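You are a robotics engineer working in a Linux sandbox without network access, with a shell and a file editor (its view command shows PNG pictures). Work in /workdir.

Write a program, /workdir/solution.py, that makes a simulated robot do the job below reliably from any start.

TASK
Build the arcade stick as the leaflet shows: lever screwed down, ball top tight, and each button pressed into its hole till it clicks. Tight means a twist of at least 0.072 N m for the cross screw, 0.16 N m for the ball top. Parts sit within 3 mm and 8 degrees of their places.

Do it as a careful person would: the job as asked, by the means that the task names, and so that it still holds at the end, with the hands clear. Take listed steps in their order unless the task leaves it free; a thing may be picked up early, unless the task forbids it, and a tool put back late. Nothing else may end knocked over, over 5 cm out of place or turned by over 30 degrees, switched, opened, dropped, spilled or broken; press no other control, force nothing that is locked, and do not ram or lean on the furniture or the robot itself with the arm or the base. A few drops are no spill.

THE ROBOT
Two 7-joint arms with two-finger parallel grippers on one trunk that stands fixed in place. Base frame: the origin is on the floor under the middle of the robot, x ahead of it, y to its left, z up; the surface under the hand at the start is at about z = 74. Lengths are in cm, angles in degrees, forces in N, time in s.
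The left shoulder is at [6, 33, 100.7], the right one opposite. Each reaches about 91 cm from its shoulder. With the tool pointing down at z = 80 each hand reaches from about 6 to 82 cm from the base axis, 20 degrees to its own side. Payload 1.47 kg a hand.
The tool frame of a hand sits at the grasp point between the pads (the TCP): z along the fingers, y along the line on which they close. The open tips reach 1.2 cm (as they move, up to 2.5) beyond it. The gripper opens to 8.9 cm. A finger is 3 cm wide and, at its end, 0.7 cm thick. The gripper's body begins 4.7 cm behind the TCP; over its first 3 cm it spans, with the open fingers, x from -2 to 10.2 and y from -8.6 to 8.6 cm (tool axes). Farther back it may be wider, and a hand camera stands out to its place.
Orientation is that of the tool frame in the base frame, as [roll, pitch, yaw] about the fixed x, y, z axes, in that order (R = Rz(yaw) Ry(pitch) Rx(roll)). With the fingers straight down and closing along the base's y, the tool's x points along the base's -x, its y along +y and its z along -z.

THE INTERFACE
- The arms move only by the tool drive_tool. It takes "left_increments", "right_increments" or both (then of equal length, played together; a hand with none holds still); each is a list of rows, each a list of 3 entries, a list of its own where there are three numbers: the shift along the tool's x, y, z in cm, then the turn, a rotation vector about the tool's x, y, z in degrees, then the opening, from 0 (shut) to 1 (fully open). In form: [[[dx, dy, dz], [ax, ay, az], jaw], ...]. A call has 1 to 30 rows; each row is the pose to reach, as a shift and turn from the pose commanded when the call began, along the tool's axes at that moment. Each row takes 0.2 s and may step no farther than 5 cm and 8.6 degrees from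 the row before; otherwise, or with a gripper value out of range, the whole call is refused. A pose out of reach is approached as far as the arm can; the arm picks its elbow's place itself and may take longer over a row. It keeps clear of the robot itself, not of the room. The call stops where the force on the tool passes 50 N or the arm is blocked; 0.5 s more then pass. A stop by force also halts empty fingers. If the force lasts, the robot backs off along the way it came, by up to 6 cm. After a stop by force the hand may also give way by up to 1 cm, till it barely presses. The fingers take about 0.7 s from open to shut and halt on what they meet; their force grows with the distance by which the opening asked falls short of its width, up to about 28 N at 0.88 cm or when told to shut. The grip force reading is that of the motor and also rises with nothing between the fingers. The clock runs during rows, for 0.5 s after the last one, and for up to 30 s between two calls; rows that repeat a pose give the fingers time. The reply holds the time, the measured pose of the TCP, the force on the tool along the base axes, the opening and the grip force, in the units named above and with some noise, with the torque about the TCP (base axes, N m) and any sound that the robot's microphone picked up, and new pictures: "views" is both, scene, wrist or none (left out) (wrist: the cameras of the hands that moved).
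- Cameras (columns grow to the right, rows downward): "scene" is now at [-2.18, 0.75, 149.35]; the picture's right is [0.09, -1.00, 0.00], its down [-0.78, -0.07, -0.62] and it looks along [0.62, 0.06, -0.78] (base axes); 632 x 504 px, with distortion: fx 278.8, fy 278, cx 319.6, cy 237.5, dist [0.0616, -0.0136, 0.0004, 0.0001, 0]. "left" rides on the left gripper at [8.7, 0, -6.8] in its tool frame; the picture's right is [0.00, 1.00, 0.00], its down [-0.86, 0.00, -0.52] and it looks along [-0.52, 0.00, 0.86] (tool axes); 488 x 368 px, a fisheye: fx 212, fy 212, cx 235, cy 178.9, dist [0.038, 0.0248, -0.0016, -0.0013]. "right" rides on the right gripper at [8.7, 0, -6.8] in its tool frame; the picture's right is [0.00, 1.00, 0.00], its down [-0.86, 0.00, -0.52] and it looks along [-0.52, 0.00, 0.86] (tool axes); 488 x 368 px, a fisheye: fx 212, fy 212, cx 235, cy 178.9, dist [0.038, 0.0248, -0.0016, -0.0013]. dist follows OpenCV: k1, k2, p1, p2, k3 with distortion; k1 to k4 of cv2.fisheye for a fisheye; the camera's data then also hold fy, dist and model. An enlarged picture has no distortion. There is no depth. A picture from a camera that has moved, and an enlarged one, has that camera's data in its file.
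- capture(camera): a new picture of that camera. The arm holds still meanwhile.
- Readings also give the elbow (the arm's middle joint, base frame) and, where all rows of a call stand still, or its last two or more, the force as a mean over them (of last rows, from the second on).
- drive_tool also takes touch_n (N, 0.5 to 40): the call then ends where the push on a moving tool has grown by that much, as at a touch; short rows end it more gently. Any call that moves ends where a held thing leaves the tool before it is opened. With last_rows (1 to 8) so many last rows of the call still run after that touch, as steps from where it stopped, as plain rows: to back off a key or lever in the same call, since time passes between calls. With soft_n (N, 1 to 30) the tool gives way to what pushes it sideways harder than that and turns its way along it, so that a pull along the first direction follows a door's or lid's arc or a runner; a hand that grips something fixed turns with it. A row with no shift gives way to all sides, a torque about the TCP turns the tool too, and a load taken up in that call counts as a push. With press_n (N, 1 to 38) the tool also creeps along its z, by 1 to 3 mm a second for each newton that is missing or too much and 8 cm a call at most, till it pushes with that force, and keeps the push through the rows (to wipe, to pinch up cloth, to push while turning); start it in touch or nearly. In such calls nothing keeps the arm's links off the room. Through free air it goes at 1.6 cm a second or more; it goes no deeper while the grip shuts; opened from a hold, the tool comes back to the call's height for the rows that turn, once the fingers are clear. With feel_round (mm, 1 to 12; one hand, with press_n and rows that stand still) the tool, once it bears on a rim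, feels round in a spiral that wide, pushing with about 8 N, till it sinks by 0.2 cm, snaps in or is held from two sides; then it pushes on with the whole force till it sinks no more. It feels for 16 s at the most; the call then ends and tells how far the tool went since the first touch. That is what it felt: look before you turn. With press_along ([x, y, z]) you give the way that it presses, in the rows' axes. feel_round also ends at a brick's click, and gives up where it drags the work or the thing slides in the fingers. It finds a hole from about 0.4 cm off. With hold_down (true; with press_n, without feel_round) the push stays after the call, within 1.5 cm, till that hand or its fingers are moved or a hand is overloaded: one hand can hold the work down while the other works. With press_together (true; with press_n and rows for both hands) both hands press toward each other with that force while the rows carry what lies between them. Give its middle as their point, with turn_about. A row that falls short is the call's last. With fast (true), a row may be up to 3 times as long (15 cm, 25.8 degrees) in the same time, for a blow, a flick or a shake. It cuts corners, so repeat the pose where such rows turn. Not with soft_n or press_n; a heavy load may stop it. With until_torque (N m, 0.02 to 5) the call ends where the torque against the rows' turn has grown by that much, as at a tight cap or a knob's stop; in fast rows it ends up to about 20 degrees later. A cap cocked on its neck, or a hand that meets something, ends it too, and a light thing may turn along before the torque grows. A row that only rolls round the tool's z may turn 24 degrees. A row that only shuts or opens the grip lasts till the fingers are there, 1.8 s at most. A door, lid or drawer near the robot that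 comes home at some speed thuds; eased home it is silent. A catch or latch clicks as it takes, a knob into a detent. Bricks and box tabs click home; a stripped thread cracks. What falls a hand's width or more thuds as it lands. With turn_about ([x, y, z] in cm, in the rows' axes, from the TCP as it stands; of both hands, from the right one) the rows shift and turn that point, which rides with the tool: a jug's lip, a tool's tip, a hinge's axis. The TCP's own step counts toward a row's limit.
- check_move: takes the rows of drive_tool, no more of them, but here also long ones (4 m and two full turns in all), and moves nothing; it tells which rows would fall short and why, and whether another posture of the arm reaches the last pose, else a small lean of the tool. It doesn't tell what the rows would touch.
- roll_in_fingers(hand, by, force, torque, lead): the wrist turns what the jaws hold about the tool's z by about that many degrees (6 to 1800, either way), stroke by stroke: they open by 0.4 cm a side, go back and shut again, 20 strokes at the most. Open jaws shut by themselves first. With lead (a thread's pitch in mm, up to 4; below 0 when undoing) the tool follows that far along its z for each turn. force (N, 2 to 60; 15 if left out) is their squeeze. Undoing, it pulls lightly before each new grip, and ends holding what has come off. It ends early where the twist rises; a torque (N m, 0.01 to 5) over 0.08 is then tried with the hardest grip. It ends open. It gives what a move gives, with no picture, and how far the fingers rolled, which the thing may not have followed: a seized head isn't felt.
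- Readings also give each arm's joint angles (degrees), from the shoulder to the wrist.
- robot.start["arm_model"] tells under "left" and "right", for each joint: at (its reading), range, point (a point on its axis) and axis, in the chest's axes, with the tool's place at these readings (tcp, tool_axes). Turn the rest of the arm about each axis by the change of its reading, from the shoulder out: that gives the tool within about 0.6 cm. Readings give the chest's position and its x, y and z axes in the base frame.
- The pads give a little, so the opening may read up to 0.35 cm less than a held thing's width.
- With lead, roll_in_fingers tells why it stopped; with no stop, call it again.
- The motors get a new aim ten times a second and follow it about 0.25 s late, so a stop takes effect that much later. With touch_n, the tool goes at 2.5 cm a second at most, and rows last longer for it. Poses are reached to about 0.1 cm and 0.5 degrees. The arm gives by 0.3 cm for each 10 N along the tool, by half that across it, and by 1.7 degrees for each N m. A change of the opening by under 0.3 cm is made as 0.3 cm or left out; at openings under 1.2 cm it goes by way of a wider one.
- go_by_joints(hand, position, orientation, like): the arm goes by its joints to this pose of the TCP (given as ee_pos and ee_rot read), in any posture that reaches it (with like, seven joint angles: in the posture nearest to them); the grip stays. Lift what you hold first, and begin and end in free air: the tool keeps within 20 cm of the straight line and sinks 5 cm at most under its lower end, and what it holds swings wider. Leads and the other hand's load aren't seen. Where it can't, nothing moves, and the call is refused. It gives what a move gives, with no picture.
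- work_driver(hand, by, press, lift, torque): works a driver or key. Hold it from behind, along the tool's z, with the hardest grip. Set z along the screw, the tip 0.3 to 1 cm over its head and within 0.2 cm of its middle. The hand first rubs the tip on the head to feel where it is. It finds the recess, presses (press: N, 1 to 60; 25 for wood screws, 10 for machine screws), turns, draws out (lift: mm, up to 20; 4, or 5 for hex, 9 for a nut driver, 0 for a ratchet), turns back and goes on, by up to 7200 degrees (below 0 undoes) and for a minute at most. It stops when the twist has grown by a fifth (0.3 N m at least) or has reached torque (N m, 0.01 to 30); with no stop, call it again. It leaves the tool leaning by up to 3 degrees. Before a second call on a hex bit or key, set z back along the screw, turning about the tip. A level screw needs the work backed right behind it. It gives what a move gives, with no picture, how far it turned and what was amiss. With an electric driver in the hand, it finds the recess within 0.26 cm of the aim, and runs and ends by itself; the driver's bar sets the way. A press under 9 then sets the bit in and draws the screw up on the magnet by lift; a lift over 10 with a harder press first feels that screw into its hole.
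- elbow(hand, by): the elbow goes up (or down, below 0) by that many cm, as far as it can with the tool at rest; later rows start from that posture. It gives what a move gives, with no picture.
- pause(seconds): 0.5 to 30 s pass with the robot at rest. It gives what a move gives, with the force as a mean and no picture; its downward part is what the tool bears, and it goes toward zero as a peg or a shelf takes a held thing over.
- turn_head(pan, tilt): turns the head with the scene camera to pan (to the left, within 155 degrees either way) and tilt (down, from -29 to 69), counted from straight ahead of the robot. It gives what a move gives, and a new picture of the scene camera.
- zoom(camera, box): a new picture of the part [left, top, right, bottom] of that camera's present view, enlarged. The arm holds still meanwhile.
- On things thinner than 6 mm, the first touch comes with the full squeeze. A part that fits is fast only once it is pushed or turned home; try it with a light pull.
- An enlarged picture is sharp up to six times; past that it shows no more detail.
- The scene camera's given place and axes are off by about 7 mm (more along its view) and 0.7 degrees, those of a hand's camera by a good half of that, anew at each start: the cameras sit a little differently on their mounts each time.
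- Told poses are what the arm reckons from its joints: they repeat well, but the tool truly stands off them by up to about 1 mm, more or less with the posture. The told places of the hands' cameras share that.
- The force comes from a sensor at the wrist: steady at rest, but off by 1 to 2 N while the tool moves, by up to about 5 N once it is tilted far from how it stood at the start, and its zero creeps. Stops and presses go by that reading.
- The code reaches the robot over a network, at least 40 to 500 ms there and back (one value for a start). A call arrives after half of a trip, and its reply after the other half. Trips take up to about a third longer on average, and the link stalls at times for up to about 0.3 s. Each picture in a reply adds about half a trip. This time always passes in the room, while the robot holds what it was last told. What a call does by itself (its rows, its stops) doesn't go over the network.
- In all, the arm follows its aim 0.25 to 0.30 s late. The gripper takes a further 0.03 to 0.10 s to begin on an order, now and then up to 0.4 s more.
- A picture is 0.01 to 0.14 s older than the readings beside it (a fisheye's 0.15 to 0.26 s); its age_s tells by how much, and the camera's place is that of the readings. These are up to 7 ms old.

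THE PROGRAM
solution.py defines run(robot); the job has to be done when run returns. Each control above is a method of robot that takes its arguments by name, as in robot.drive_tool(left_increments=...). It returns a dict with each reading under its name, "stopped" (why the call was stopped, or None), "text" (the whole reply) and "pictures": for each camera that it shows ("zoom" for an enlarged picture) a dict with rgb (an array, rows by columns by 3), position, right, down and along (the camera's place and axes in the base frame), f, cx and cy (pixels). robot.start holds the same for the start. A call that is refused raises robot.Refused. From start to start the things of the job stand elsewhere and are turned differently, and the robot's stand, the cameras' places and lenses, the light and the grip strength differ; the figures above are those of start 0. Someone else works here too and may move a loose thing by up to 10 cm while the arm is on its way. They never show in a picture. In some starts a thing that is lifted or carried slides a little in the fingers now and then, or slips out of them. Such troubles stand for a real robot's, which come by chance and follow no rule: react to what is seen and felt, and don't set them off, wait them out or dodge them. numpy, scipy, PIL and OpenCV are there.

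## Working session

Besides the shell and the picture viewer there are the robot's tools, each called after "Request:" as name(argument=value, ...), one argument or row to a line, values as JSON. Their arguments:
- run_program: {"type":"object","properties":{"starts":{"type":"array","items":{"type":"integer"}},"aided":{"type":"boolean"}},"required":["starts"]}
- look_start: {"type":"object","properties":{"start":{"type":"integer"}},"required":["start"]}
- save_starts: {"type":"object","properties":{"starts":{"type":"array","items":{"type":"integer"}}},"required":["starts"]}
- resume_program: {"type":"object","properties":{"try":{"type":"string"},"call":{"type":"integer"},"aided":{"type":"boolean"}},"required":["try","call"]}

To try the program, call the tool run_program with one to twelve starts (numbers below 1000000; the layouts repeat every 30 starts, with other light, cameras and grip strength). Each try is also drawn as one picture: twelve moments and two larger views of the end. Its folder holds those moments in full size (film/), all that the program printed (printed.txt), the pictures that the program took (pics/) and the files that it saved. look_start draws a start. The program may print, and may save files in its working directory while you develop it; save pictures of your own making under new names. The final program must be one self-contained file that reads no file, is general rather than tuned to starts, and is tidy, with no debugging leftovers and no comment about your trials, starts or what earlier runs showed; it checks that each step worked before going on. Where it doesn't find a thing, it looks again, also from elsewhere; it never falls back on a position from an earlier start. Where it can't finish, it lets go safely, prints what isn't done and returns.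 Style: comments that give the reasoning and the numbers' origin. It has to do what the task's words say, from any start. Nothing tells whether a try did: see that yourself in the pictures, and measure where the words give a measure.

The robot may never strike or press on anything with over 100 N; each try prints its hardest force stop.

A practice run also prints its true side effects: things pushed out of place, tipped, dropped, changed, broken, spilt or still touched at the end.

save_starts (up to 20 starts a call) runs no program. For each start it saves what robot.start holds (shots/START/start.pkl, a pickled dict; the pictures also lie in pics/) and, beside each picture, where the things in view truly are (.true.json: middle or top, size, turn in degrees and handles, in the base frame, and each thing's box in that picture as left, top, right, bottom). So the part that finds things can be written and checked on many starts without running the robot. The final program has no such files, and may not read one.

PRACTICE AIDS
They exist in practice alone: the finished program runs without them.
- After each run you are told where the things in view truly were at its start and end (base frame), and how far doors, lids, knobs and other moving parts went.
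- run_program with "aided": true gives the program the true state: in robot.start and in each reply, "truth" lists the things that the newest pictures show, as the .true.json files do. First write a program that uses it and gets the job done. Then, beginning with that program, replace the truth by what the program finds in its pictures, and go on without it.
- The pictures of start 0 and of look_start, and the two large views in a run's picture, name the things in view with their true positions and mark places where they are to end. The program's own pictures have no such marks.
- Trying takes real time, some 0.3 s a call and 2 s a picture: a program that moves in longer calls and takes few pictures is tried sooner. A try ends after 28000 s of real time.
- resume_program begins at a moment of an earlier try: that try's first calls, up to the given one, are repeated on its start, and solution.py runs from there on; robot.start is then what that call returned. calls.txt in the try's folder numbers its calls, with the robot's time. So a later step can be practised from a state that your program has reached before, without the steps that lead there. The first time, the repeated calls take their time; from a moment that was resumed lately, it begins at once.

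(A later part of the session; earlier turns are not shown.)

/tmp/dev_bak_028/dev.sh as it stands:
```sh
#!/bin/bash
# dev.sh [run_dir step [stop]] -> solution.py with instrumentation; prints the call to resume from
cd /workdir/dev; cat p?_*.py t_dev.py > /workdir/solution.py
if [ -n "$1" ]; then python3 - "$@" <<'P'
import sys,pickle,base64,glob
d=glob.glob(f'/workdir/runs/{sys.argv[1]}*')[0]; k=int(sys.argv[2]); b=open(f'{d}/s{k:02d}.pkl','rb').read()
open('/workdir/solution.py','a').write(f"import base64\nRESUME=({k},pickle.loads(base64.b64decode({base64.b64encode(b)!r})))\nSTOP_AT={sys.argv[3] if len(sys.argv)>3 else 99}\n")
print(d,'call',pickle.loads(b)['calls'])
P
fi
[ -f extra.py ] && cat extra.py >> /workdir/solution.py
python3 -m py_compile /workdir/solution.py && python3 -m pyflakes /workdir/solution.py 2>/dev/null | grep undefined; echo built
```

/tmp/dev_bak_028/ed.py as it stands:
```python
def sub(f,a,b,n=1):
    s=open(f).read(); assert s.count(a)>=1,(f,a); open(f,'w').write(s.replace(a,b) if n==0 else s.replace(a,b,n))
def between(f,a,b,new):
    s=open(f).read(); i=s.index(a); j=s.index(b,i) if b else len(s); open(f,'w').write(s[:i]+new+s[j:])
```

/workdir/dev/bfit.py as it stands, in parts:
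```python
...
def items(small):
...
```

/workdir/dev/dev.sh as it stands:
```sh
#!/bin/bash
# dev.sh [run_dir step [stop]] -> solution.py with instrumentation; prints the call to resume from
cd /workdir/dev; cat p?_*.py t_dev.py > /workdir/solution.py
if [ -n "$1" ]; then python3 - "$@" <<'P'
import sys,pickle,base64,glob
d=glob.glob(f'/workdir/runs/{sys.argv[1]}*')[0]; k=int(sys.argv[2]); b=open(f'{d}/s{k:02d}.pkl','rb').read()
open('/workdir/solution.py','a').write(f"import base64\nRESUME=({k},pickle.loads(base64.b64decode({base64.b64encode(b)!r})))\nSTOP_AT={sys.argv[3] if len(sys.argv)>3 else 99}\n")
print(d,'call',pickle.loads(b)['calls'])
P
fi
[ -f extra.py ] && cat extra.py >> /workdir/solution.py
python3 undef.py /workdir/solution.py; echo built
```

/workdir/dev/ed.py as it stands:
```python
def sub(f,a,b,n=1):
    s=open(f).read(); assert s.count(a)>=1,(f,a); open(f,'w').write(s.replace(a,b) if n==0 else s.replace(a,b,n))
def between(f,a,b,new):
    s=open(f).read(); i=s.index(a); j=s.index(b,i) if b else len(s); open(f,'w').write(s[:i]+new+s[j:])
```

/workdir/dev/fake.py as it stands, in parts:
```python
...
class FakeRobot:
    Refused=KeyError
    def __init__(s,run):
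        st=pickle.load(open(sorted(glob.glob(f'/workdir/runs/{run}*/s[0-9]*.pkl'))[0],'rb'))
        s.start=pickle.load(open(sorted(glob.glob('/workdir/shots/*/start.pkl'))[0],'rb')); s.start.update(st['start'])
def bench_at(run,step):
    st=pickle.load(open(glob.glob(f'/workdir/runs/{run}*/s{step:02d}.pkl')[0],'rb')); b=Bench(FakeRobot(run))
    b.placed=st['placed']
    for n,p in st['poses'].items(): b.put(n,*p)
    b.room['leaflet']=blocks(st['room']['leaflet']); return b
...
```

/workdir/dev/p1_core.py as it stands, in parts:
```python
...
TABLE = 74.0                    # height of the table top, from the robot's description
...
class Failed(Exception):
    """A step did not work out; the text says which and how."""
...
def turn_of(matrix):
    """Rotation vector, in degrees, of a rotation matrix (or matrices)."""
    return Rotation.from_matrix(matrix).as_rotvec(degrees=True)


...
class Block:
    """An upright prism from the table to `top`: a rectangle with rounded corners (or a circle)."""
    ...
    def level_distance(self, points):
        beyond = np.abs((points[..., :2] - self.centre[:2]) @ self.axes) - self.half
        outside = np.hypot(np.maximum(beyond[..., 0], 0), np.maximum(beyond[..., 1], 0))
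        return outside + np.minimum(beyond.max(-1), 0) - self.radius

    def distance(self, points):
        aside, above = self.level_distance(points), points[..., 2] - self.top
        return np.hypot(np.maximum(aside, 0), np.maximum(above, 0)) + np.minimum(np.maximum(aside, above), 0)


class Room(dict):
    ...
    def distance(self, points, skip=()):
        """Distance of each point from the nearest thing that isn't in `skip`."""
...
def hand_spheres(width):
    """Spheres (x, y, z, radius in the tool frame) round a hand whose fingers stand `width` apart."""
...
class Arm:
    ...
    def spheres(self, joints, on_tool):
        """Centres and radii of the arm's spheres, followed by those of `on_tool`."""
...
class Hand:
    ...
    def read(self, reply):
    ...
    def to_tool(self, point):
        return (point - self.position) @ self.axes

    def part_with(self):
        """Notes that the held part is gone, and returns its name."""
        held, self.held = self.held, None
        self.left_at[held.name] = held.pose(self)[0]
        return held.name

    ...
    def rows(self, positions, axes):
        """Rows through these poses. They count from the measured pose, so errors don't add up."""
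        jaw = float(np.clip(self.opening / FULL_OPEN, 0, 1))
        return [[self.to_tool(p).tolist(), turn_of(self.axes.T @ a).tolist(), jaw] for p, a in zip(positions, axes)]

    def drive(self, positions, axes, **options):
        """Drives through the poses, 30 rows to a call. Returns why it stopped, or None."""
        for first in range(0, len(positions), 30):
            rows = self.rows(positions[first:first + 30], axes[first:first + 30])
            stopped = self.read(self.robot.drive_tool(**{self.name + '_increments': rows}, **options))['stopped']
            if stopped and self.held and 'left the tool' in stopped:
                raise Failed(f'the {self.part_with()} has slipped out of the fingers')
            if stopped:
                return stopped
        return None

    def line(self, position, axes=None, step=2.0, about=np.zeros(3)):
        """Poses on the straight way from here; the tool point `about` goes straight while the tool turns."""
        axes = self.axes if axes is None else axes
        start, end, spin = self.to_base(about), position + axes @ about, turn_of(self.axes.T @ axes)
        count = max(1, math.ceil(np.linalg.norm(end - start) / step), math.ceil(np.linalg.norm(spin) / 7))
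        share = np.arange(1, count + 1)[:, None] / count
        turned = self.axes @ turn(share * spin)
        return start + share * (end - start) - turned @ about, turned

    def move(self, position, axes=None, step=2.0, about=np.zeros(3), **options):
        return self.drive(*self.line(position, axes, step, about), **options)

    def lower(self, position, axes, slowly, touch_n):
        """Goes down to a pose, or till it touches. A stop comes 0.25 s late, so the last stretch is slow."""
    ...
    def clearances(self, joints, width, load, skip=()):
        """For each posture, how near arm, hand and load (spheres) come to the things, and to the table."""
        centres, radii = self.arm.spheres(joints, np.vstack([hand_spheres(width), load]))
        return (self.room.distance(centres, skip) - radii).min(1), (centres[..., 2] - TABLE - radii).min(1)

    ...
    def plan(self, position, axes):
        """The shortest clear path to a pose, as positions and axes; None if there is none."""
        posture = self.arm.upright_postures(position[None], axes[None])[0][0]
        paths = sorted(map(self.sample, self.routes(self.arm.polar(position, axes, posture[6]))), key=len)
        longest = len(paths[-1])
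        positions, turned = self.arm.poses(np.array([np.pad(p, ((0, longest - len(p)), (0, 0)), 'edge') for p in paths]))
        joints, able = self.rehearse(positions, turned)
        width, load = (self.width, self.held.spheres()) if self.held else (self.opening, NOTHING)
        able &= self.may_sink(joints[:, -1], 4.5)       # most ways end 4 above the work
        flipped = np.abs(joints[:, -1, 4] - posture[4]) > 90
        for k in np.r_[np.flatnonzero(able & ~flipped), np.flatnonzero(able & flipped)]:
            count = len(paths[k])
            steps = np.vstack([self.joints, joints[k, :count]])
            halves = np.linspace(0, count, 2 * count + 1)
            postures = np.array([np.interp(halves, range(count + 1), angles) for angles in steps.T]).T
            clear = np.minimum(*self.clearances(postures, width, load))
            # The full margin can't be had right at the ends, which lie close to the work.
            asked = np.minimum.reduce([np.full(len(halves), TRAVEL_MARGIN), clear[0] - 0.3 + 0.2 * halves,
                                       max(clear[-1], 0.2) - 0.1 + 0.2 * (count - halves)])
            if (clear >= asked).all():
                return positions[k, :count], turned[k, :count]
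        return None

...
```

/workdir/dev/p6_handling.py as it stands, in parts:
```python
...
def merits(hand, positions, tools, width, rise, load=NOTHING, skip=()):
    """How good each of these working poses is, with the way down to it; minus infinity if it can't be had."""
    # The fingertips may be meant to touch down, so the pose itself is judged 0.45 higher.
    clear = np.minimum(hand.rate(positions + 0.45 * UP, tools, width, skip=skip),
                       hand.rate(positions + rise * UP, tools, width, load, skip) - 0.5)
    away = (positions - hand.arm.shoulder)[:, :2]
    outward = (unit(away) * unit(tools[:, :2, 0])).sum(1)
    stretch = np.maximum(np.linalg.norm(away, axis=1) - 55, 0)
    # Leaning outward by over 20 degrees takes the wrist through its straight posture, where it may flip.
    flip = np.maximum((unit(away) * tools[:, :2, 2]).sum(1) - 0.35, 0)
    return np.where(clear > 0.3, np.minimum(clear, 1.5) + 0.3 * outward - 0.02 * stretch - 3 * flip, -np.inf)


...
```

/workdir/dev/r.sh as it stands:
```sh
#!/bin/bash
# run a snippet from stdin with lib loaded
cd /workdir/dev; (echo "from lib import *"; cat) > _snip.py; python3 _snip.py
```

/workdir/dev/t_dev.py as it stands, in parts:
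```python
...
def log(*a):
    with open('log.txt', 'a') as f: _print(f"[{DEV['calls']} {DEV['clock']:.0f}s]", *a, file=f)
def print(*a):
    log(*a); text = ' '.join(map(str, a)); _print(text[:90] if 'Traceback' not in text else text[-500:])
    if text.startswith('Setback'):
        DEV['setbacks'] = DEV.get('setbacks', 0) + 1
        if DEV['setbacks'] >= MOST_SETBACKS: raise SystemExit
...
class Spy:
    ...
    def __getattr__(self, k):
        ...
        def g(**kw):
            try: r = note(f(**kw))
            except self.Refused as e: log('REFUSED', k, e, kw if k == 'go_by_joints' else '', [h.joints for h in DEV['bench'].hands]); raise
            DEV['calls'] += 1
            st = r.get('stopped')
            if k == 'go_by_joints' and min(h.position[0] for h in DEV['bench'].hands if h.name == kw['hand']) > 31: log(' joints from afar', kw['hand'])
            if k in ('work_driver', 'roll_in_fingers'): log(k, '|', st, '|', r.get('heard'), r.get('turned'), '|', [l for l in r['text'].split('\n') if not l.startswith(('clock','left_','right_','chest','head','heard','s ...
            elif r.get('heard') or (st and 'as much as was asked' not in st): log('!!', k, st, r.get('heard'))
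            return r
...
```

Request:
run_program(
  starts=[100,105,111],
  aided=true,
)

```text
start 100: the program ran to its end; ended at 889 s after 417 calls; force stops 0; side effects: stick blue is still touched; picture: runs/032_start100/film.png
truly, at the start (base frame, cm): arcade stick case middle [52.9, -5.6, 76.6], turned -109.0 degrees; joystick lever middle [53.6, 21.2, 77.7], turned 152.0 degrees; dust washer middle [75.9, 22.0, 76.9], turned -78.0 degrees; ball top middle [74.4, 34.7, 75.6], turned 37.0 degrees; pink push button middle [37.9, -32.7, 75.6], turned -60.0 degrees; white push button middle [48.0, -30.5, 75.6], turned 48.0 degrees; green push button middle [67.2, -35.1, 75.6], turned -30.0 degrees; blue push button middle [64.3, -26.3, 75.6], turned 92.0 degrees; red push button middle [57.1, -42.9, 75.6], turned 107.0 degrees; grey push button middle [72.8, -26.9, 75.6], turned -121.0 degrees; orange push button middle [58.9, -50.6, 75.6], turned -6.0 degrees; yellow push button middle [54.1, -27.6, 75.6], turned 17.0 degrees; electric cross screwdriver middle [51.4, 34.7, 89.9], turned -105.0 degrees; way bar (green end pushed in: it drives in; red: o middle [50.9, 34.8, 84.8], slid to 0.5 (shut -0.5, open 0.5); electric cross screwdriver shaft middle [51.4, 34.7, 79.5], turned to -0.0 degrees (shut 0.0, open 360.0); tool block middle [51.5, 34.7, 77.5], turned -105.0 degrees
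truly, at the end (base frame, cm): arcade stick case middle [52.9, -5.6, 76.6], turned -109.0 degrees; joystick lever middle [53.6, 21.2, 77.7], turned 152.0 degrees; dust washer middle [75.9, 22.0, 76.9], turned -78.0 degrees; cross screw middle [61.8, 16.1, 74.3], turned -172.0 degrees; ball top middle [36.0, 6.1, 75.7], turned -106.0 degrees; pink push button middle [37.9, -32.7, 75.6], turned -60.0 degrees; white push button middle [35.7, -3.1, 75.3], turned -80.0 degrees; green push button middle [67.2, -35.1, 75.6], turned -30.0 degrees; blue push button middle [37.3, 17.6, 79.5], turned 113.0 degrees; red push button middle [57.1, -42.9, 75.6], turned 107.0 degrees; grey push button middle [48.0, -36.0, 75.3], turned -100.0 degrees; orange push button middle [58.9, -50.6, 75.6], turned -6.0 degrees; yellow push button middle [54.1, -27.6, 75.6], turned 17.0 degrees; way bar (green end pushed in: it drives in; red: o middle [50.9, 34.8, 84.8], slid to 0.5 (shut -0.5, open 0.5); electric cross screwdriver shaft middle [51.4, 34.7, 79.5], turned to -0.0 degrees (shut 0.0, open 360.0); tool block middle [51.5, 34.7, 77.5], turned -105.0 degrees
truly, parts that move: way bar (green end pushed in: it drives in; red: o slides from -5 (shut) to 5 (open) mm: 5 at the start, 5 to 5 on the way, 5 at the end; electric cross screwdriver shaft turns from 0 (shut) to 360 (open) degrees: -0 at the start, -0 to -0 on the way, -0 at the end
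Setback: the grey has slipped out of the fingers.
ol(**{self.name + '_increments': rows}, **options))['stopped']
                        ~~~~~~~~~~~~~~~~~~~~~^^^^^^^^^^^^^^^^^^^^^^^^^^^^^^^^^^^^^^^^^^^^^^^^
  File "solution.py", line 2280, in g
    try: r = note(f(**kw))
                  ~^^^^^^
           ~~~~~~~~~~~~^^
Refused: row 1 steps farther than a row can; nothing moved

start 105: the program ran to its end; ended at 844 s after 383 calls; force stops 0; side effects: stick blue is still touched; picture: runs/032_start105/film.png
truly, at the start (base frame, cm): arcade stick case middle [69.2, -3.9, 76.6], turned 91.0 degrees; joystick lever middle [48.3, 10.8, 77.7], turned 94.0 degrees; dust washer middle [74.8, 26.7, 76.9], turned -94.0 degrees; ball top middle [74.8, 38.1, 75.6], turned 139.0 degrees; pink push button middle [45.5, -0.8, 75.6], turned -108.0 degrees; white push button middle [64.2, -30.5, 75.6], turned -67.0 degrees; green push button middle [73.9, -41.7, 75.6], turned 17.0 degrees; blue push button middle [49.9, -12.5, 75.6], turned 145.0 degrees; red push button middle [45.5, -46.0, 75.6], turned 65.0 degrees; grey push button middle [37.7, -21.7, 75.6], turned -153.0 degrees; orange push button middle [55.0, 2.3, 75.6], turned -115.0 degrees; yellow push button middle [39.5, -27.4, 75.6], turned -38.0 degrees; electric cross screwdriver middle [54.2, 31.5, 89.9], turned -108.0 degrees; way bar (green end pushed in: it drives in; red: o middle [53.8, 31.7, 84.8], slid to 0.5 (shut -0.5, open 0.5); electric cross screwdriver shaft middle [54.3, 31.5, 79.5], turned to -0.0 degrees (shut 0.0, open 360.0); tool block middle [54.3, 31.5, 77.5], turned -108.0 degrees
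truly, at the end (base frame, cm): arcade stick case middle [69.2, -3.9, 76.6], turned 91.0 degrees; joystick lever middle [48.3, 10.8, 77.7], turned 94.0 degrees; dust washer middle [74.8, 26.7, 76.9], turned -94.0 degrees; cross screw middle [56.7, 14.4, 74.4], turned -152.0 degrees; cross screw middle [60.5, 20.3, 74.3], turned 104.0 degrees; ball top middle [54.0, -36.2, 75.7], turned 19.0 degrees; pink push button middle [45.5, -0.8, 75.6], turned -108.0 degrees; white push button middle [49.7, -15.2, 75.3], turned -159.0 degrees; green push button middle [73.9, -41.7, 75.6], turned 17.0 degrees; blue push button middle [38.5, -11.5, 82.3], turned 150.0 degrees; red push button middle [45.5, -46.0, 75.6], turned 65.0 degrees; grey push button middle [35.8, 18.2, 75.3], turned -62.0 degrees; orange push button middle [55.0, 2.3, 75.6], turned -115.0 degrees; yellow push button middle [39.5, -27.4, 75.6], turned -38.0 degrees
truly, parts that move: way bar (green end pushed in: it drives in; red: o slides from -5 (shut) to 5 (open) mm: 5 at the start, 5 to 5 on the way, 5 at the end; electric cross screwdriver shaft turns from 0 (shut) to 360 (open) degrees: -0 at the start, -0 to -0 on the way, -0 at the end
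ol(**{self.name + '_increments': rows}, **options))['stopped']
                        ~~~~~~~~~~~~~~~~~~~~~^^^^^^^^^^^^^^^^^^^^^^^^^^^^^^^^^^^^^^^^^^^^^^^^
  File "solution.py", line 2280, in g
    try: r = note(f(**kw))
                  ~^^^^^^
           ~~~~~~~~~~~~^^
Refused: row 1 steps farther than a row can; nothing moved

start 111: the program ran to its end; ended at 445 s after 179 calls; force stops 0; side effects: stick blue is still touched; picture: runs/032_start111/film.png
truly, at the start (base frame, cm): arcade stick case middle [61.3, -1.7, 76.6], turned -88.0 degrees; joystick lever middle [82.1, 38.5, 77.7], turned -122.0 degrees; dust washer middle [70.1, 24.2, 76.9], turned -78.0 degrees; ball top middle [65.5, 34.7, 75.6], turned 81.0 degrees; pink push button middle [65.9, -22.5, 75.6], turned -178.0 degrees; white push button middle [45.1, -35.9, 75.6], turned 41.0 degrees; green push button middle [63.0, -35.2, 75.6], turned 26.0 degrees; blue push button middle [75.0, -9.2, 75.6], turned -71.0 degrees; red push button middle [52.0, -29.4, 75.6], turned -135.0 degrees; grey push button middle [73.3, -20.1, 75.6], turned -45.0 degrees; orange push button middle [46.0, -10.3, 75.6], turned -150.0 degrees; yellow push button middle [75.9, -1.4, 75.6], turned 5.0 degrees; electric cross screwdriver middle [56.3, 30.0, 89.9], turned -57.0 degrees; way bar (green end pushed in: it drives in; red: o middle [56.0, 29.8, 84.8], slid to 0.5 (shut -0.5, open 0.5); electric cross screwdriver shaft middle [56.4, 30.1, 79.5], turned to -0.0 degrees (shut 0.0, open 360.0); tool block middle [56.4, 30.1, 77.5], turned -57.0 degrees
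truly, at the end (base frame, cm): arcade stick case middle [61.3, -1.7, 76.6], turned -88.0 degrees; joystick lever middle [82.1, 38.5, 77.7], turned -122.0 degrees; dust washer middle [70.1, 24.2, 76.9], turned -78.0 degrees; cross screw middle [49.1, 7.6, 74.3], turned -2.0 degrees; cross screw middle [50.7, 17.7, 74.3], turned -147.0 degrees; ball top middle [36.0, 6.1, 75.7], turned 177.0 degrees; pink push button middle [65.9, -22.5, 75.6], turned -178.0 degrees; white push button middle [45.1, -35.9, 75.6], turned 41.0 degrees; green push button middle [63.0, -35.2, 75.6], turned 26.0 degrees; blue push button middle [35.6, 18.4, 83.2], turned 36.0 degrees; red push button middle [52.0, -29.4, 75.6], turned -135.0 degrees; grey push button middle [73.3, -20.1, 75.6], turned -45.0 degrees; orange push button middle [46.0, -10.3, 75.6], turned -150.0 degrees; yellow push button middle [75.9, -1.4, 75.6], turned 5.0 degrees; way bar (green end pushed in: it drives in; red: o middle [56.0, 29.8, 84.8], slid to 0.5 (shut -0.5, open 0.5); electric cross screwdriver middle [56.3, 30.0, 89.9], turned -57.0 degrees
truly, parts that move: way bar (green end pushed in: it drives in; red: o slides from -5 (shut) to 5 (open) mm: 5 at the start, 5 to 5 on the way, 5 at the end; electric cross screwdriver shaft turns from 0 (shut) to 360 (open) degrees: -0 at the start, -0 to -0 on the way, -0 at the end
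ol(**{self.name + '_increments': rows}, **options))['stopped']
                        ~~~~~~~~~~~~~~~~~~~~~^^^^^^^^^^^^^^^^^^^^^^^^^^^^^^^^^^^^^^^^^^^^^^^^
  File "solution.py", line 2280, in g
    try: r = note(f(**kw))
                  ~^^^^^^
           ~~~~~~~~~~~~^^
Refused: row 1 steps farther than a row can; nothing moved
```

```bash
cd /workdir && for s in 100 105 111; do echo == $s; grep -v "^ \+[~^]\|^    \|File \"/opt" runs/032_start$s/log.txt | grep -v "in g$" | tail -17 | cut -c1-210 | grep -v "^  File" ; grep "^  File" runs/032_start$s/log.txt | sed 's/.*, in //' | tr '\n' ' '; done
```

```text
== 100
[416 889s]   lower free off [-0.8   0.25  4.48] F [ 0.  -0.7 -0.4]
[416 889s]  set down [36.51 19.03 81.36]
[416 889s] Traceback (most recent call last):
Refused: row 1 steps farther than a row can; nothing moved

[416 889s] END real 1328
run _run persist persist t_fetch fetch turn_over carry_over g set_down g lower drive g call _answer == 105
[382 844s]   lower free off [-0.29  0.27  7.17] F [-1.1  0.3  2.7]
[382 844s]  set down [ 37.19 -12.7   83.96]
[382 844s] Traceback (most recent call last):
Refused: row 1 steps farther than a row can; nothing moved

[382 844s] END real 1255
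run _run persist persist t_fetch fetch turn_over carry_over g set_down g lower drive g call _answer == 111
[178 445s] REFUSED drive_tool row 1 steps farther than a row can; nothing moved  [array([-21.2, -43.2,  -6.8, 134. ,  -4.6,  88.9,   5.7]), array([ 71.5,  42.5,   8.4,  82.4, -48.7,  80.1, 128.8])]
[178 445s]  set down [33.66 19.54 85.09]
[178 445s] Traceback (most recent call last):
Refused: row 1 steps farther than a row can; nothing moved

[178 445s] END real 634
run _run persist persist t_lay turn_over carry_over g set_down approach g travel drive g call _answer 
```

```bash
cd /workdir && for s in 100 105 111; do echo == $s; grep "^\[" runs/032_start$s/log.txt | tail -13 | head -10 | cut -c1-260 ; done;  grep -h "flipped\|afar\|LAID\|RESULT" runs/032*/log.txt | cut -c1-170
```

```text
== 100
[388 820s]  inspect blue [36.   16.83 74.88] True #43 q 0.71 err [-0.03  0.02  0.03] tilt 85.0/85
[394 833s]  inspect ball [36.    6.1  75.66] True #44 q 0.98 err [ 0.08  0.04 -0.02] tilt 0.0/0
[400 848s]  inspect first screw [61.7  16.33 74.35] True #46 q 0.44 err [-0.02  0.03  0.  ] tilt 80.0/80
[408 866s]  inspect second screw [75.59 -6.9  74.35] True #48 q 0.49 err [ 0.04 -0.05 -0.01] tilt 80.0/80
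[408 866s]  survey ['white err [ 0.01 -0.1   0.01] tilt 85.0/85', 'grey err [-0.14  0.05  0.08] tilt 85.0/85', 'blue err [-0.06  0.01 -0.02] tilt 85.0/85']
[408 866s] STEP t_fetch blue (real 1289)
[411 877s]  sight r blue #49 q 0.86 err [-0.02 -0.05 -0.02] tilt 85.0/85
[414 882s]  grip blue r lean -10 reach 60 w 3.33 at [35.37 19.3  77.57]
[416 889s] REFUSED drive_tool row 1 steps farther than a row can; nothing moved  [array([-32.9, -42.5,   0.6, 134. ,   0.4,  88.6,  -0.6]), array([ 63. ,  45.9,  16.6,  85.1, -59.7,  77.4,  69.4])]
[416 889s]   lower free off [-0.8   0.25  4.48] F [ 0.  -0.7 -0.4]
== 105
[324 715s]  inspect blue [37.62 -8.8  75.59] True #35 q 0.81 err [0.03 0.09 0.03] tilt 85.0/85
[330 732s]  inspect ball [ 54.1  -36.14  75.66] True #36 q 0.94 err [0.1  0.12 0.04] tilt 0.0/0
[339 756s]  inspect first screw [56.94 14.25 74.35] True #38 q 0.57 err [ 0.04 -0.1  -0.07] tilt 80.0/79
[345 766s]  inspect second screw [60.56 20.06 74.35] True #40 q 0.65 err [ 0.1  -0.09  0.11] tilt 80.0/80
[371 808s]  survey ['white err [0.01 0.02 0.02] tilt 85.0/85', 'grey err [ 0.06 -0.12  0.09] tilt 85.0/85', 'blue err [0.03 0.02 0.1 ] tilt 85.0/85']
[371 808s] STEP t_fetch blue (real 1196)
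[376 827s]  sight l blue #41 q 0.85 err [ 0.14 -0.04  0.07] tilt 85.0/85
[379 832s]  grip blue l lean -10 reach 51 w 3.31 at [34.69 -9.05 77.6 ]
[382 844s] REFUSED drive_tool row 1 steps farther than a row can; nothing moved  [array([105.7,  52. , -36.3,  93.2, -38.9,  73.2, 113.5]), array([-28. , -43.1,  -2.3, 134. ,  -1.7,  88.9,   2.5])]
[382 844s]   lower free off [-0.29  0.27  7.17] F [-1.1  0.3  2.7]
== 111
[160 401s]  grip ball r lean 0 reach 49 w 3.45 at [36.18  5.87 77.24]
[163 405s]  held ball #18 q 0.86 hold [-0.05  0.05  1.51] z [-0.  0. -1.] err [-0.04 -0.03 -0.02] tilt 0.1/1
[165 412s]   lower touch off [-0.02  0.03  0.33] F [-0.3 -0.5  0.2]
[167 415s]  set down [35.91  6.07 81.74]
[169 417s]  sight r ball #19 q 0.98 err [ 0.02 -0.04  0.04] tilt 0.0/0
[169 417s] RESULT ball {'name': 'ball top', 'centre': [36.0, 6.1, 75.7], 'size': [3.5, 3.4, 3.4], 'yaw': 177.0, 'tilt': 0, 'foot_top_z': [74.0, 77.4]}
[169 417s] STEP t_lay blue 85 (real 590)
[173 429s]  sight r blue #20 q 0.91 err [ 0.02  0.08 -0.02] tilt 0.0/0
[176 436s]  grip blue r lean -15 reach 73 w 3.33 at [74.8  -9.6  78.51]
[178 445s] REFUSED drive_tool row 1 steps farther than a row can; nothing moved  [array([-21.2, -43.2,  -6.8, 134. ,  -4.6,  88.9,   5.7]), array([ 71.5,  42.5,   8.4,  82.4, -48.7,  80.1, 128.8])]
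[176 370s] RESULT ball {'name': 'ball top', 'centre': [36.0, 6.1, 75.7], 'size': [3.5, 3.4, 3.4], 'yaw': -106.0, 'tilt': 0, 'foot_top_z': [74.0, 77.4]}
[196 421s] LAID {'name': 'blue push button', 'centre': [36.1, 18.1, 75.6], 'size': [3.3, 3.3, 3.1], 'yaw': -151.0, 'tilt': 85, 'foot_top_z': [73.7, 77.5]}
[217 475s] LAID {'name': 'white push button', 'centre': [35.7, -3.1, 75.3], 'size': [2.7, 2.7, 3.1], 'yaw': -80.0, 'tilt': 85, 'foot_top_z': [73.2, 77.4]}
[329 707s] LAID {'name': 'grey push button', 'centre': [48.0, -36.0, 75.3], 'size': [2.7, 2.7, 3.1], 'yaw': -100.0, 'tilt': 85, 'foot_top_z': [73.2, 77.3]}
[64 112s]  flipped right [-41.4  18.   58.9 129.3 -98.9   6.2  82.2] [ 24.  55.  90.  -0. -42.   0.]
[171 357s] RESULT ball {'name': 'ball top', 'centre': [54.0, -36.2, 75.7], 'size': [3.5, 3.4, 3.4], 'yaw': 19.0, 'tilt': 0, 'foot_top_z': [74.0, 77.4]}
[194 418s] LAID {'name': 'blue push button', 'centre': [35.9, -8.9, 75.6], 'size': [3.3, 3.3, 3.1], 'yaw': -79.0, 'tilt': 85, 'foot_top_z': [73.1, 78.0]}
[229 506s] LAID {'name': 'white push button', 'centre': [49.7, -15.2, 75.3], 'size': [2.7, 2.7, 3.1], 'yaw': -159.0, 'tilt': 85, 'foot_top_z': [73.2, 77.3]}
[249 559s] LAID {'name': 'grey push button', 'centre': [35.8, 18.2, 75.3], 'size': [2.7, 2.7, 3.1], 'yaw': -62.0, 'tilt': 85, 'foot_top_z': [73.7, 76.9]}
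[169 417s] RESULT ball {'name': 'ball top', 'centre': [36.0, 6.1, 75.7], 'size': [3.5, 3.4, 3.4], 'yaw': 177.0, 'tilt': 0, 'foot_top_z': [74.0, 77.4]}
```

```bash
cd /workdir; cat > solution.py <<'E'
import numpy as np
from scipy.spatial.transform import Rotation
def run(robot):
    s=robot.start
    print([l for l in s['text'].split('\n') if not l.startswith(('left','chest','head'))])
    A=Rotation.from_euler('xyz',s['right_ee_rot'],degrees=True).as_matrix()
    for d in ([(0,0,3),(0,0,6)],[(0,0,2),(-10,0,0),(-20,0,0)],[(0,0,2),(60,40,0)],[(5,0,0),(5,0,-4)]):
        r=robot.check_move(right_increments=[[(np.array(x,float)@A).tolist(),[0,0,0],0] for x in d])
        print({k:v for k,v in r.items() if k not in ('pictures',)})
E
```

```text
(no output)
```

Request:
resume_program(
  try="032_start111",
  call=178,
)

```text
start 111: the program ran to its end; ended at 446 s after 4 calls; force stops 0; side effects: stick blue is still touched; picture: runs/033_start111/film.png
truly, at the start (base frame, cm): arcade stick case middle [61.3, -1.7, 76.6], turned -88.0 degrees; joystick lever middle [82.1, 38.5, 77.7], turned -122.0 degrees; dust washer middle [70.1, 24.2, 76.9], turned -78.0 degrees; ball top middle [65.5, 34.7, 75.6], turned 81.0 degrees; pink push button middle [65.9, -22.5, 75.6], turned -178.0 degrees; white push button middle [45.1, -35.9, 75.6], turned 41.0 degrees; green push button middle [63.0, -35.2, 75.6], turned 26.0 degrees; blue push button middle [75.0, -9.2, 75.6], turned -71.0 degrees; red push button middle [52.0, -29.4, 75.6], turned -135.0 degrees; grey push button middle [73.3, -20.1, 75.6], turned -45.0 degrees; orange push button middle [46.0, -10.3, 75.6], turned -150.0 degrees; yellow push button middle [75.9, -1.4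, 75.6], turned 5.0 degrees; electric cross screwdriver middle [56.3, 30.0, 89.9], turned -57.0 degrees; way bar (green end pushed in: it drives in; red: o middle [56.0, 29.8, 84.8], slid to 0.5 (shut -0.5, open 0.5); electric cross screwdriver shaft middle [56.4, 30.1, 79.5], turned to -0.0 degrees (shut 0.0, open 360.0); tool block middle [56.4, 30.1, 77.5], turned -57.0 degrees
truly, at the end (base frame, cm): arcade stick case middle [61.3, -1.7, 76.6], turned -88.0 degrees; joystick lever middle [82.1, 38.5, 77.7], turned -122.0 degrees; dust washer middle [70.1, 24.2, 76.9], turned -78.0 degrees; cross screw middle [49.1, 7.6, 74.3], turned -2.0 degrees; cross screw middle [50.7, 17.7, 74.3], turned -147.0 degrees; ball top middle [36.0, 6.1, 75.7], turned 177.0 degrees; pink push button middle [65.9, -22.5, 75.6], turned -178.0 degrees; white push button middle [45.1, -35.9, 75.6], turned 41.0 degrees; green push button middle [63.0, -35.2, 75.6], turned 26.0 degrees; blue push button middle [35.6, 18.4, 83.2], turned 36.0 degrees; red push button middle [52.0, -29.4, 75.6], turned -135.0 degrees; grey push button middle [73.3, -20.1, 75.6], turned -45.0 degrees; orange push button middle [46.0, -10.3, 75.6], turned -150.0 degrees; yellow push button middle [75.9, -1.4, 75.6], turned 5.0 degrees; way bar (green end pushed in: it drives in; red: o middle [56.0, 29.8, 84.8], slid to 0.5 (shut -0.5, open 0.5); electric cross screwdriver middle [56.3, 30.0, 89.9], turned -57.0 degrees
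truly, parts that move: way bar (green end pushed in: it drives in; red: o slides from -5 (shut) to 5 (open) mm: 5 at the start, 5 to 5 on the way, 5 at the end; electric cross screwdriver shaft turns from 0 (shut) to 360 (open) degrees: -0 at the start, -0 to -0 on the way, -0 at the end
['clock: 444.6', 'right_ee_pos: [33.65, 19.56, 85.1]', 'right_ee_rot: [179.5, -45.4, -30.2]', 'right_force: [0.1, -0.9, -0.4]', 'right_wrist_torque: [0.09, 0.0, 0.09]', 'right_width: 3.33', 'right_finger_force: 28.7', 'right_joint angles: [71.5, 42.5, 8.4, 82.4, -48.7, 80.1, 128.8]', 'right_elbow: [12.79, -10.41, 118.8]', 'right hand out of reach, approached as far as the arm can: row 27 (row 27: the arm would meet the other arm; short by 0.2 cm and 3.0 degrees)', "right joints allow a turn about the tool's z of: [40.0, -310.0]"]
{'stopped': None, 'text': 'every row is in reach', 'every row is in reach': ''}
{'stopped': None, 'text': 'right hand would fall short: row 2, 3 (row 2: the arm would meet the other arm; short by 8.9 cm and 0.0 degrees; no clear posture reaches the last pose from here; it does with the tool turned by [2.0, -26.0, 15.0] degrees about the base axes)', 'right hand would fall short': 'row 2, 3 (row 2: the arm would meet the other arm; short by 8.9 cm and 0.0 degrees; no clear posture reaches the last pose from here; it does with the tool turned by [2.0, -26.0, 15.0] degrees about the base axes)'}
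{'stopped': None, 'text': 'right hand would fall short: row 2 (row 2: the arm is stretched; short by 59.6 cm and 0.0 degrees; no clear posture reaches the last pose from here)', 'right hand would fall short': 'row 2 (row 2: the arm is stretched; short by 59.6 cm and 0.0 degrees; no clear posture reaches the last pose from here)'}
{'stopped': None, 'text': 'every row is in reach', 'every row is in reach': ''}
```

```bash
cd /workdir/dev && python3 - <<'E'
from ed import *
between('p1_core.py','''        for first in range(0, len(positions), 30):''','''    def line(self''','''        for first in range(0, len(positions), 30):
            rows = self.rows(positions[first:first + 30], axes[first:first + 30])
            try:
                reply = self.read(self.robot.drive_tool(**rows, **options))
            except self.robot.Refused as refusal:
                raise Failed(f'the {self.name} hand is not where it should be: {refusal}') from None
            stopped = reply['stopped'] or 'out of reach' in reply['text'] and 'a pose was out of reach'
            if stopped and self.held and 'left the tool' in stopped:
                raise Failed(f'the {self.part_with()} has slipped out of the fingers')
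            if stopped:
                return stopped
        return None

    def reaches(self, positions, axes):
        """The robot's own word on a path, for it also knows where it would meet itself. It takes 30 long rows."""
        picked = np.linspace(len(positions) - 1, 0, min(30, len(positions))).round().astype(int)[::-1]
        try:
            return 'fall short' not in self.robot.check_move(**self.rows(positions[picked], axes[picked]))['text']
        except self.robot.Refused:
            return False

''')
sub('p1_core.py','''        return [[self.to_tool(p).tolist(), turn_of(self.axes.T @ a).tolist(), jaw] for p, a in zip(positions, axes)]''','''        return {self.name + '_increments': [[self.to_tool(p).tolist(), turn_of(self.axes.T @ a).tolist(), jaw]
                                            for p, a in zip(positions, axes)]}''')
sub('p1_core.py','''            if (clear >= asked).all():''','''            if (clear >= asked).all() and self.reaches(positions[k, :count], turned[k, :count]):''')
sub('p1_core.py','''        return (self.room.distance(centres, skip) - radii).min(1), (centres[..., 2] - TABLE - radii).min(1)''','''        # The trunk and the other shoulder reach to about x = 15.
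        body = Block((0, -17 * self.arm.side), 150, 30, 66).level_distance(centres)
        return (np.minimum(self.room.distance(centres, skip), body) - radii).min(1), (centres[..., 2] - TABLE - radii).min(1)''')
sub('p6_handling.py','''    return np.where(clear > 0.3, np.minimum(clear, 1.5) + 0.3 * outward - 0.02 * stretch - 3 * flip, -np.inf)''','''    flat = np.maximum(tools[:, 2, 2] + 0.7, 0)      # beyond 45 degrees the wrist comes low
    return np.where(clear > 0.3, np.minimum(clear, 1.5) + 0.3 * outward - 0.02 * stretch - 3 * flip - 5 * flat, -np.inf)''')
sub('t_dev.py',"            if k == 'go_by_joints'","""            if 'out of reach' in r['text'] or 'fall short' in r['text']: log(' short', k, [l for l in r['text'].split('\\n') if 'out of reach' in l or 'fall short' in l][0][-150:])
            if k == 'check_move': DEV['calls'] -= 0
            if k == 'go_by_joints'""")
sub('fake.py','    Refused=KeyError\n','    Refused=KeyError\n    def check_move(s,**k): return dict(text="")\n')
E
sed -i "/DEV\['calls'\] -= 0/d" t_dev.py; cat ../runs/033_start111/calls.txt | tail -4
./r.sh <<'E'
from fake import *
b=bench_at('030_start111',1); h=b.right
for j in ([71.5, 42.5, 8.4, 82.4, -48.7, 80.1, 128.8],[ 63. ,  45.9,  16.6,  85.1, -59.7,  77.4,  69.4]):
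    c,r=h.arm.spheres(np.array(j),hand_spheres(3.4)); print((Block((0, -17 * h.arm.side), 150, 30, 66).level_distance(c)-r)[0,:16].round(1)); print(c[0,7:14].round())
h=b.left;c,r=h.arm.spheres(np.array([105.7,  52. , -36.3,  93.2, -38.9,  73.2, 113.5]),hand_spheres(3.4)); print((Block((0, -17 * h.arm.side), 150, 30, 66).level_distance(c)-r)[0,:16].round(1));print(c[0,:14].round())
E
```

```text
179 445.0 s check_move
180 445.4 s check_move
181 445.7 s check_move
182 446.1 s check_move
[  2.3  -2.8  -9.7 -10.2  -2.4   0.7  -2.1  -4.8  -4.1   0.6   0.6  -3.4  -2.5   2.3  13.5  12. ]
[[ 16.   7. 116.]
 [ 17.  12. 113.]
 [ 22.  18. 112.]
 [ 22.  23. 109.]
 [ 18.  22. 105.]
 [ 19.  29. 102.]
 [ 22.  26.  98.]]
[ 2.4 -2.8 -8.  -7.1  0.4  3.9  1.3 -1.5 -1.1  3.1  2.8 -0.9 -0.7  4.4 13.6 14.6]
[[ 19.   6. 113.]
 [ 20.  11. 110.]
 [ 24.  17. 109.]
 [ 25.  22. 105.]
 [ 20.  20. 101.]
 [ 20.  27.  98.]
 [ 25.  25.  94.]]
[  0.9  -5.2 -12.6 -15.7 -13.8 -11.4 -13.1 -13.4 -10.7  -5.2  -3.1  -5.7  -3.4   2.5  13.   14.3]
[[  3.  24. 108.]
 [  2.  18. 113.]
 [  1.  10. 115.]
 [  1.   7. 115.]
 [  8.   8. 119.]
 [ 10.   1. 119.]
 [  8.  -4. 115.]
 [  8.  -8. 109.]
 [ 10. -12. 105.]
 [ 16. -17. 105.]
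 [ 19. -21. 101.]
 [ 15. -19.  96.]
 [ 18. -25.  93.]
 [ 23. -22.  90.]]
```

```bash
cd /workdir/dev && python3 - <<'E'
from ed import *
sub('p1_core.py','''        # The trunk and the other shoulder reach to about x = 15.
        body = Block((0, -17 * self.arm.side), 150, 30, 66).level_distance(centres)
''','''        body = np.linalg.norm((centres - self.partner.arm.shoulder)[..., :2], axis=2) - 10      # the other arm's upper part
''')
E
./dev.sh
```

```text
built
```

Request:
run_program(
  starts=[100,105,111],
  aided=true,
)

```text
start 100: the program ran to its end; ended at 922 s after 627 calls; force stops 0; side effects: none; picture: runs/034_start100/film.png
truly, at the start (base frame, cm): arcade stick case middle [52.9, -5.6, 76.6], turned -109.0 degrees; joystick lever middle [53.6, 21.2, 77.7], turned 152.0 degrees; dust washer middle [75.9, 22.0, 76.9], turned -78.0 degrees; ball top middle [74.4, 34.7, 75.6], turned 37.0 degrees; pink push button middle [37.9, -32.7, 75.6], turned -60.0 degrees; white push button middle [48.0, -30.5, 75.6], turned 48.0 degrees; green push button middle [67.2, -35.1, 75.6], turned -30.0 degrees; blue push button middle [64.3, -26.3, 75.6], turned 92.0 degrees; red push button middle [57.1, -42.9, 75.6], turned 107.0 degrees; grey push button middle [72.8, -26.9, 75.6], turned -121.0 degrees; orange push button middle [58.9, -50.6, 75.6], turned -6.0 degrees; yellow push button middle [54.1, -27.6, 75.6], turned 17.0 degrees; electric cross screwdriver middle [51.4, 34.7, 89.9], turned -105.0 degrees; way bar (green end pushed in: it drives in; red: o middle [50.9, 34.8, 84.8], slid to 0.5 (shut -0.5, open 0.5); electric cross screwdriver shaft middle [51.4, 34.7, 79.5], turned to -0.0 degrees (shut 0.0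, open 360.0); tool block middle [51.5, 34.7, 77.5], turned -105.0 degrees
truly, at the end (base frame, cm): arcade stick case middle [52.9, -5.6, 76.6], turned -109.0 degrees; joystick lever middle [53.6, 21.2, 77.7], turned 152.0 degrees; dust washer middle [75.9, 22.0, 76.9], turned -78.0 degrees; ball top middle [36.1, 6.2, 75.7], turned -135.0 degrees; pink push button middle [37.9, -32.7, 75.6], turned -60.0 degrees; white push button middle [66.2, -23.9, 75.6], turned -67.0 degrees; green push button middle [67.2, -35.1, 75.6], turned -30.0 degrees; blue push button middle [39.2, 17.9, 75.6], turned -149.0 degrees; red push button middle [57.1, -42.9, 75.6], turned 107.0 degrees; grey push button middle [48.1, -36.0, 75.6], turned -61.0 degrees; orange push button middle [58.9, -50.6, 75.6], turned -6.0 degrees; yellow push button middle [54.1, -27.6, 75.6], turned 17.0 degrees; electric cross screwdriver middle [51.4, 34.7, 89.9], turned -105.0 degrees; way bar (green end pushed in: it drives in; red: o middle [50.9, 34.8, 84.8], slid to 0.5 (shut -0.5, open 0.5); electric cross screwdriver shaft middle [51.4, 34.7, 79.5], turned to -0.0 degrees (shut 0.0, open 360.0); tool block middle [51.5, 34.7, 77.5], turned -105.0 degrees
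truly, parts that move: way bar (green end pushed in: it drives in; red: o slides from -5 (shut) to 5 (open) mm: 5 at the start, 5 to 5 on the way, 5 at the end; electric cross screwdriver shaft turns from 0 (shut) to 360 (open) degrees: -0 at the start, -0 to -0 on the way, -0 at the end

start 105: the program ran to its end; ended at 2369 s after 1592 calls; force stops 0; side effects: stick case is still touched; picture: runs/034_start105/film.png
truly, at the start (base frame, cm): arcade stick case middle [69.2, -3.9, 76.6], turned 91.0 degrees; joystick lever middle [48.3, 10.8, 77.7], turned 94.0 degrees; dust washer middle [74.8, 26.7, 76.9], turned -94.0 degrees; ball top middle [74.8, 38.1, 75.6], turned 139.0 degrees; pink push button middle [45.5, -0.8, 75.6], turned -108.0 degrees; white push button middle [64.2, -30.5, 75.6], turned -67.0 degrees; green push button middle [73.9, -41.7, 75.6], turned 17.0 degrees; blue push button middle [49.9, -12.5, 75.6], turned 145.0 degrees; red push button middle [45.5, -46.0, 75.6], turned 65.0 degrees; grey push button middle [37.7, -21.7, 75.6], turned -153.0 degrees; orange push button middle [55.0, 2.3, 75.6], turned -115.0 degrees; yellow push button middle [39.5, -27.4, 75.6], turned -38.0 degrees; electric cross screwdriver middle [54.2, 31.5, 89.9], turned -108.0 degrees; way bar (green end pushed in: it drives in; red: o middle [53.8, 31.7, 84.8], slid to 0.5 (shut -0.5, open 0.5); electric cross screwdriver shaft middle [54.3, 31.5, 79.5], turned to -0.0 degrees (shut 0.0, open 360.0); tool block middle [54.3, 31.5, 77.5], turned -108.0 degrees
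truly, at the end (base frame, cm): arcade stick case middle [69.2, -3.9, 76.6], turned 91.0 degrees; joystick lever middle [48.3, 10.8, 77.7], turned 94.0 degrees; dust washer middle [74.8, 26.7, 76.9], turned -94.0 degrees; ball top middle [54.0, -36.1, 75.7], turned -161.0 degrees; pink push button middle [45.5, -0.8, 75.6], turned -108.0 degrees; white push button middle [51.2, -23.7, 75.6], turned -123.0 degrees; green push button middle [73.9, -41.7, 75.6], turned 17.0 degrees; blue push button middle [48.1, -12.0, 75.6], turned 1.0 degrees; red push button middle [45.5, -46.0, 75.6], turned 65.0 degrees; grey push button middle [36.0, 18.2, 75.3], turned -30.0 degrees; orange push button middle [55.0, 2.3, 75.6], turned -115.0 degrees; yellow push button middle [39.5, -27.4, 75.6], turned -38.0 degrees; electric cross screwdriver middle [54.2, 31.5, 89.9], turned -108.0 degrees; way bar (green end pushed in: it drives in; red: o middle [53.8, 31.7, 84.8], slid to 0.5 (shut -0.5, open 0.5); arcade stick leaflet middle [93.9, -9.2, 87.3], turned -81.0 degrees; tool block middle [54.3, 31.5, 77.5], turned -108.0 degrees
truly, parts that move: way bar (green end pushed in: it drives in; red: o slides from -5 (shut) to 5 (open) mm: 5 at the start, 5 to 5 on the way, 5 at the end; electric cross screwdriver shaft turns from 0 (shut) to 360 (open) degrees: -0 at the start, -0 to -0 on the way, -0 at the end
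Setback: the left hand finds no clear way.
Setback: the left hand finds no clear way.
Setback: the white cannot be carried to its place.
Setback: the fingers met something on the way down to the white.
Setback: the white cannot be carried to its place.
Setback: the fingers met something on the way down to the white.

start 111: the program ran to its end; ended at 2170 s after 1220 calls; force stops 0; side effects: none; picture: runs/034_start111/film.png
truly, at the start (base frame, cm): arcade stick case middle [61.3, -1.7, 76.6], turned -88.0 degrees; joystick lever middle [82.1, 38.5, 77.7], turned -122.0 degrees; dust washer middle [70.1, 24.2, 76.9], turned -78.0 degrees; ball top middle [65.5, 34.7, 75.6], turned 81.0 degrees; pink push button middle [65.9, -22.5, 75.6], turned -178.0 degrees; white push button middle [45.1, -35.9, 75.6], turned 41.0 degrees; green push button middle [63.0, -35.2, 75.6], turned 26.0 degrees; blue push button middle [75.0, -9.2, 75.6], turned -71.0 degrees; red push button middle [52.0, -29.4, 75.6], turned -135.0 degrees; grey push button middle [73.3, -20.1, 75.6], turned -45.0 degrees; orange push button middle [46.0, -10.3, 75.6], turned -150.0 degrees; yellow push button middle [75.9, -1.4, 75.6], turned 5.0 degrees; electric cross screwdriver middle [56.3, 30.0, 89.9], turned -57.0 degrees; way bar (green end pushed in: it drives in; red: o middle [56.0, 29.8, 84.8], slid to 0.5 (shut -0.5, open 0.5); electric cross screwdriver shaft middle [56.4, 30.1, 79.5], turned to -0.0 degrees (shut 0.0, open 360.0); tool block middle [56.4, 30.1, 77.5], turned -57.0 degrees
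truly, at the end (base frame, cm): arcade stick case middle [61.3, -1.7, 76.6], turned -88.0 degrees; joystick lever middle [82.1, 38.5, 77.7], turned -122.0 degrees; dust washer middle [70.1, 24.2, 76.9], turned -78.0 degrees; ball top middle [36.1, 6.0, 75.7], turned -153.0 degrees; pink push button middle [65.9, -22.5, 75.6], turned -178.0 degrees; white push button middle [36.1, -6.0, 75.6], turned 154.0 degrees; green push button middle [63.0, -35.2, 75.6], turned 26.0 degrees; blue push button middle [42.0, -20.9, 75.6], turned 35.0 degrees; red push button middle [52.0, -29.4, 75.6], turned -135.0 degrees; grey push button middle [39.2, 17.9, 75.6], turned 58.0 degrees; orange push button middle [46.0, -10.3, 75.6], turned -150.0 degrees; yellow push button middle [75.9, -1.4, 75.6], turned 5.0 degrees; way bar (green end pushed in: it drives in; red: o middle [56.0, 29.8, 84.8], slid to 0.5 (shut -0.5, open 0.5); electric cross screwdriver shaft middle [56.4, 30.1, 79.5], turned to -0.0 degrees (shut 0.0, open 360.0); tool block middle [56.4, 30.1, 77.5], turned -57.0 degrees; electric cross screwdriver middle [56.3, 30.0, 89.9], turned -57.0 degrees
truly, parts that move: way bar (green end pushed in: it drives in; red: o slides from -5 (shut) to 5 (open) mm: 5 at the start, 5 to 5 on the way, 5 at the end; electric cross screwdriver shaft turns from 0 (shut) to 360 (open) degrees: -0 at the start, -0 to -0 on the way, -0 at the end
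Setback: the ball cannot be carried to its place.
Setback: the white cannot be carried to its place.
Setback: the white cannot be carried to its place.
Setback: the white cannot be carried to its place.
```

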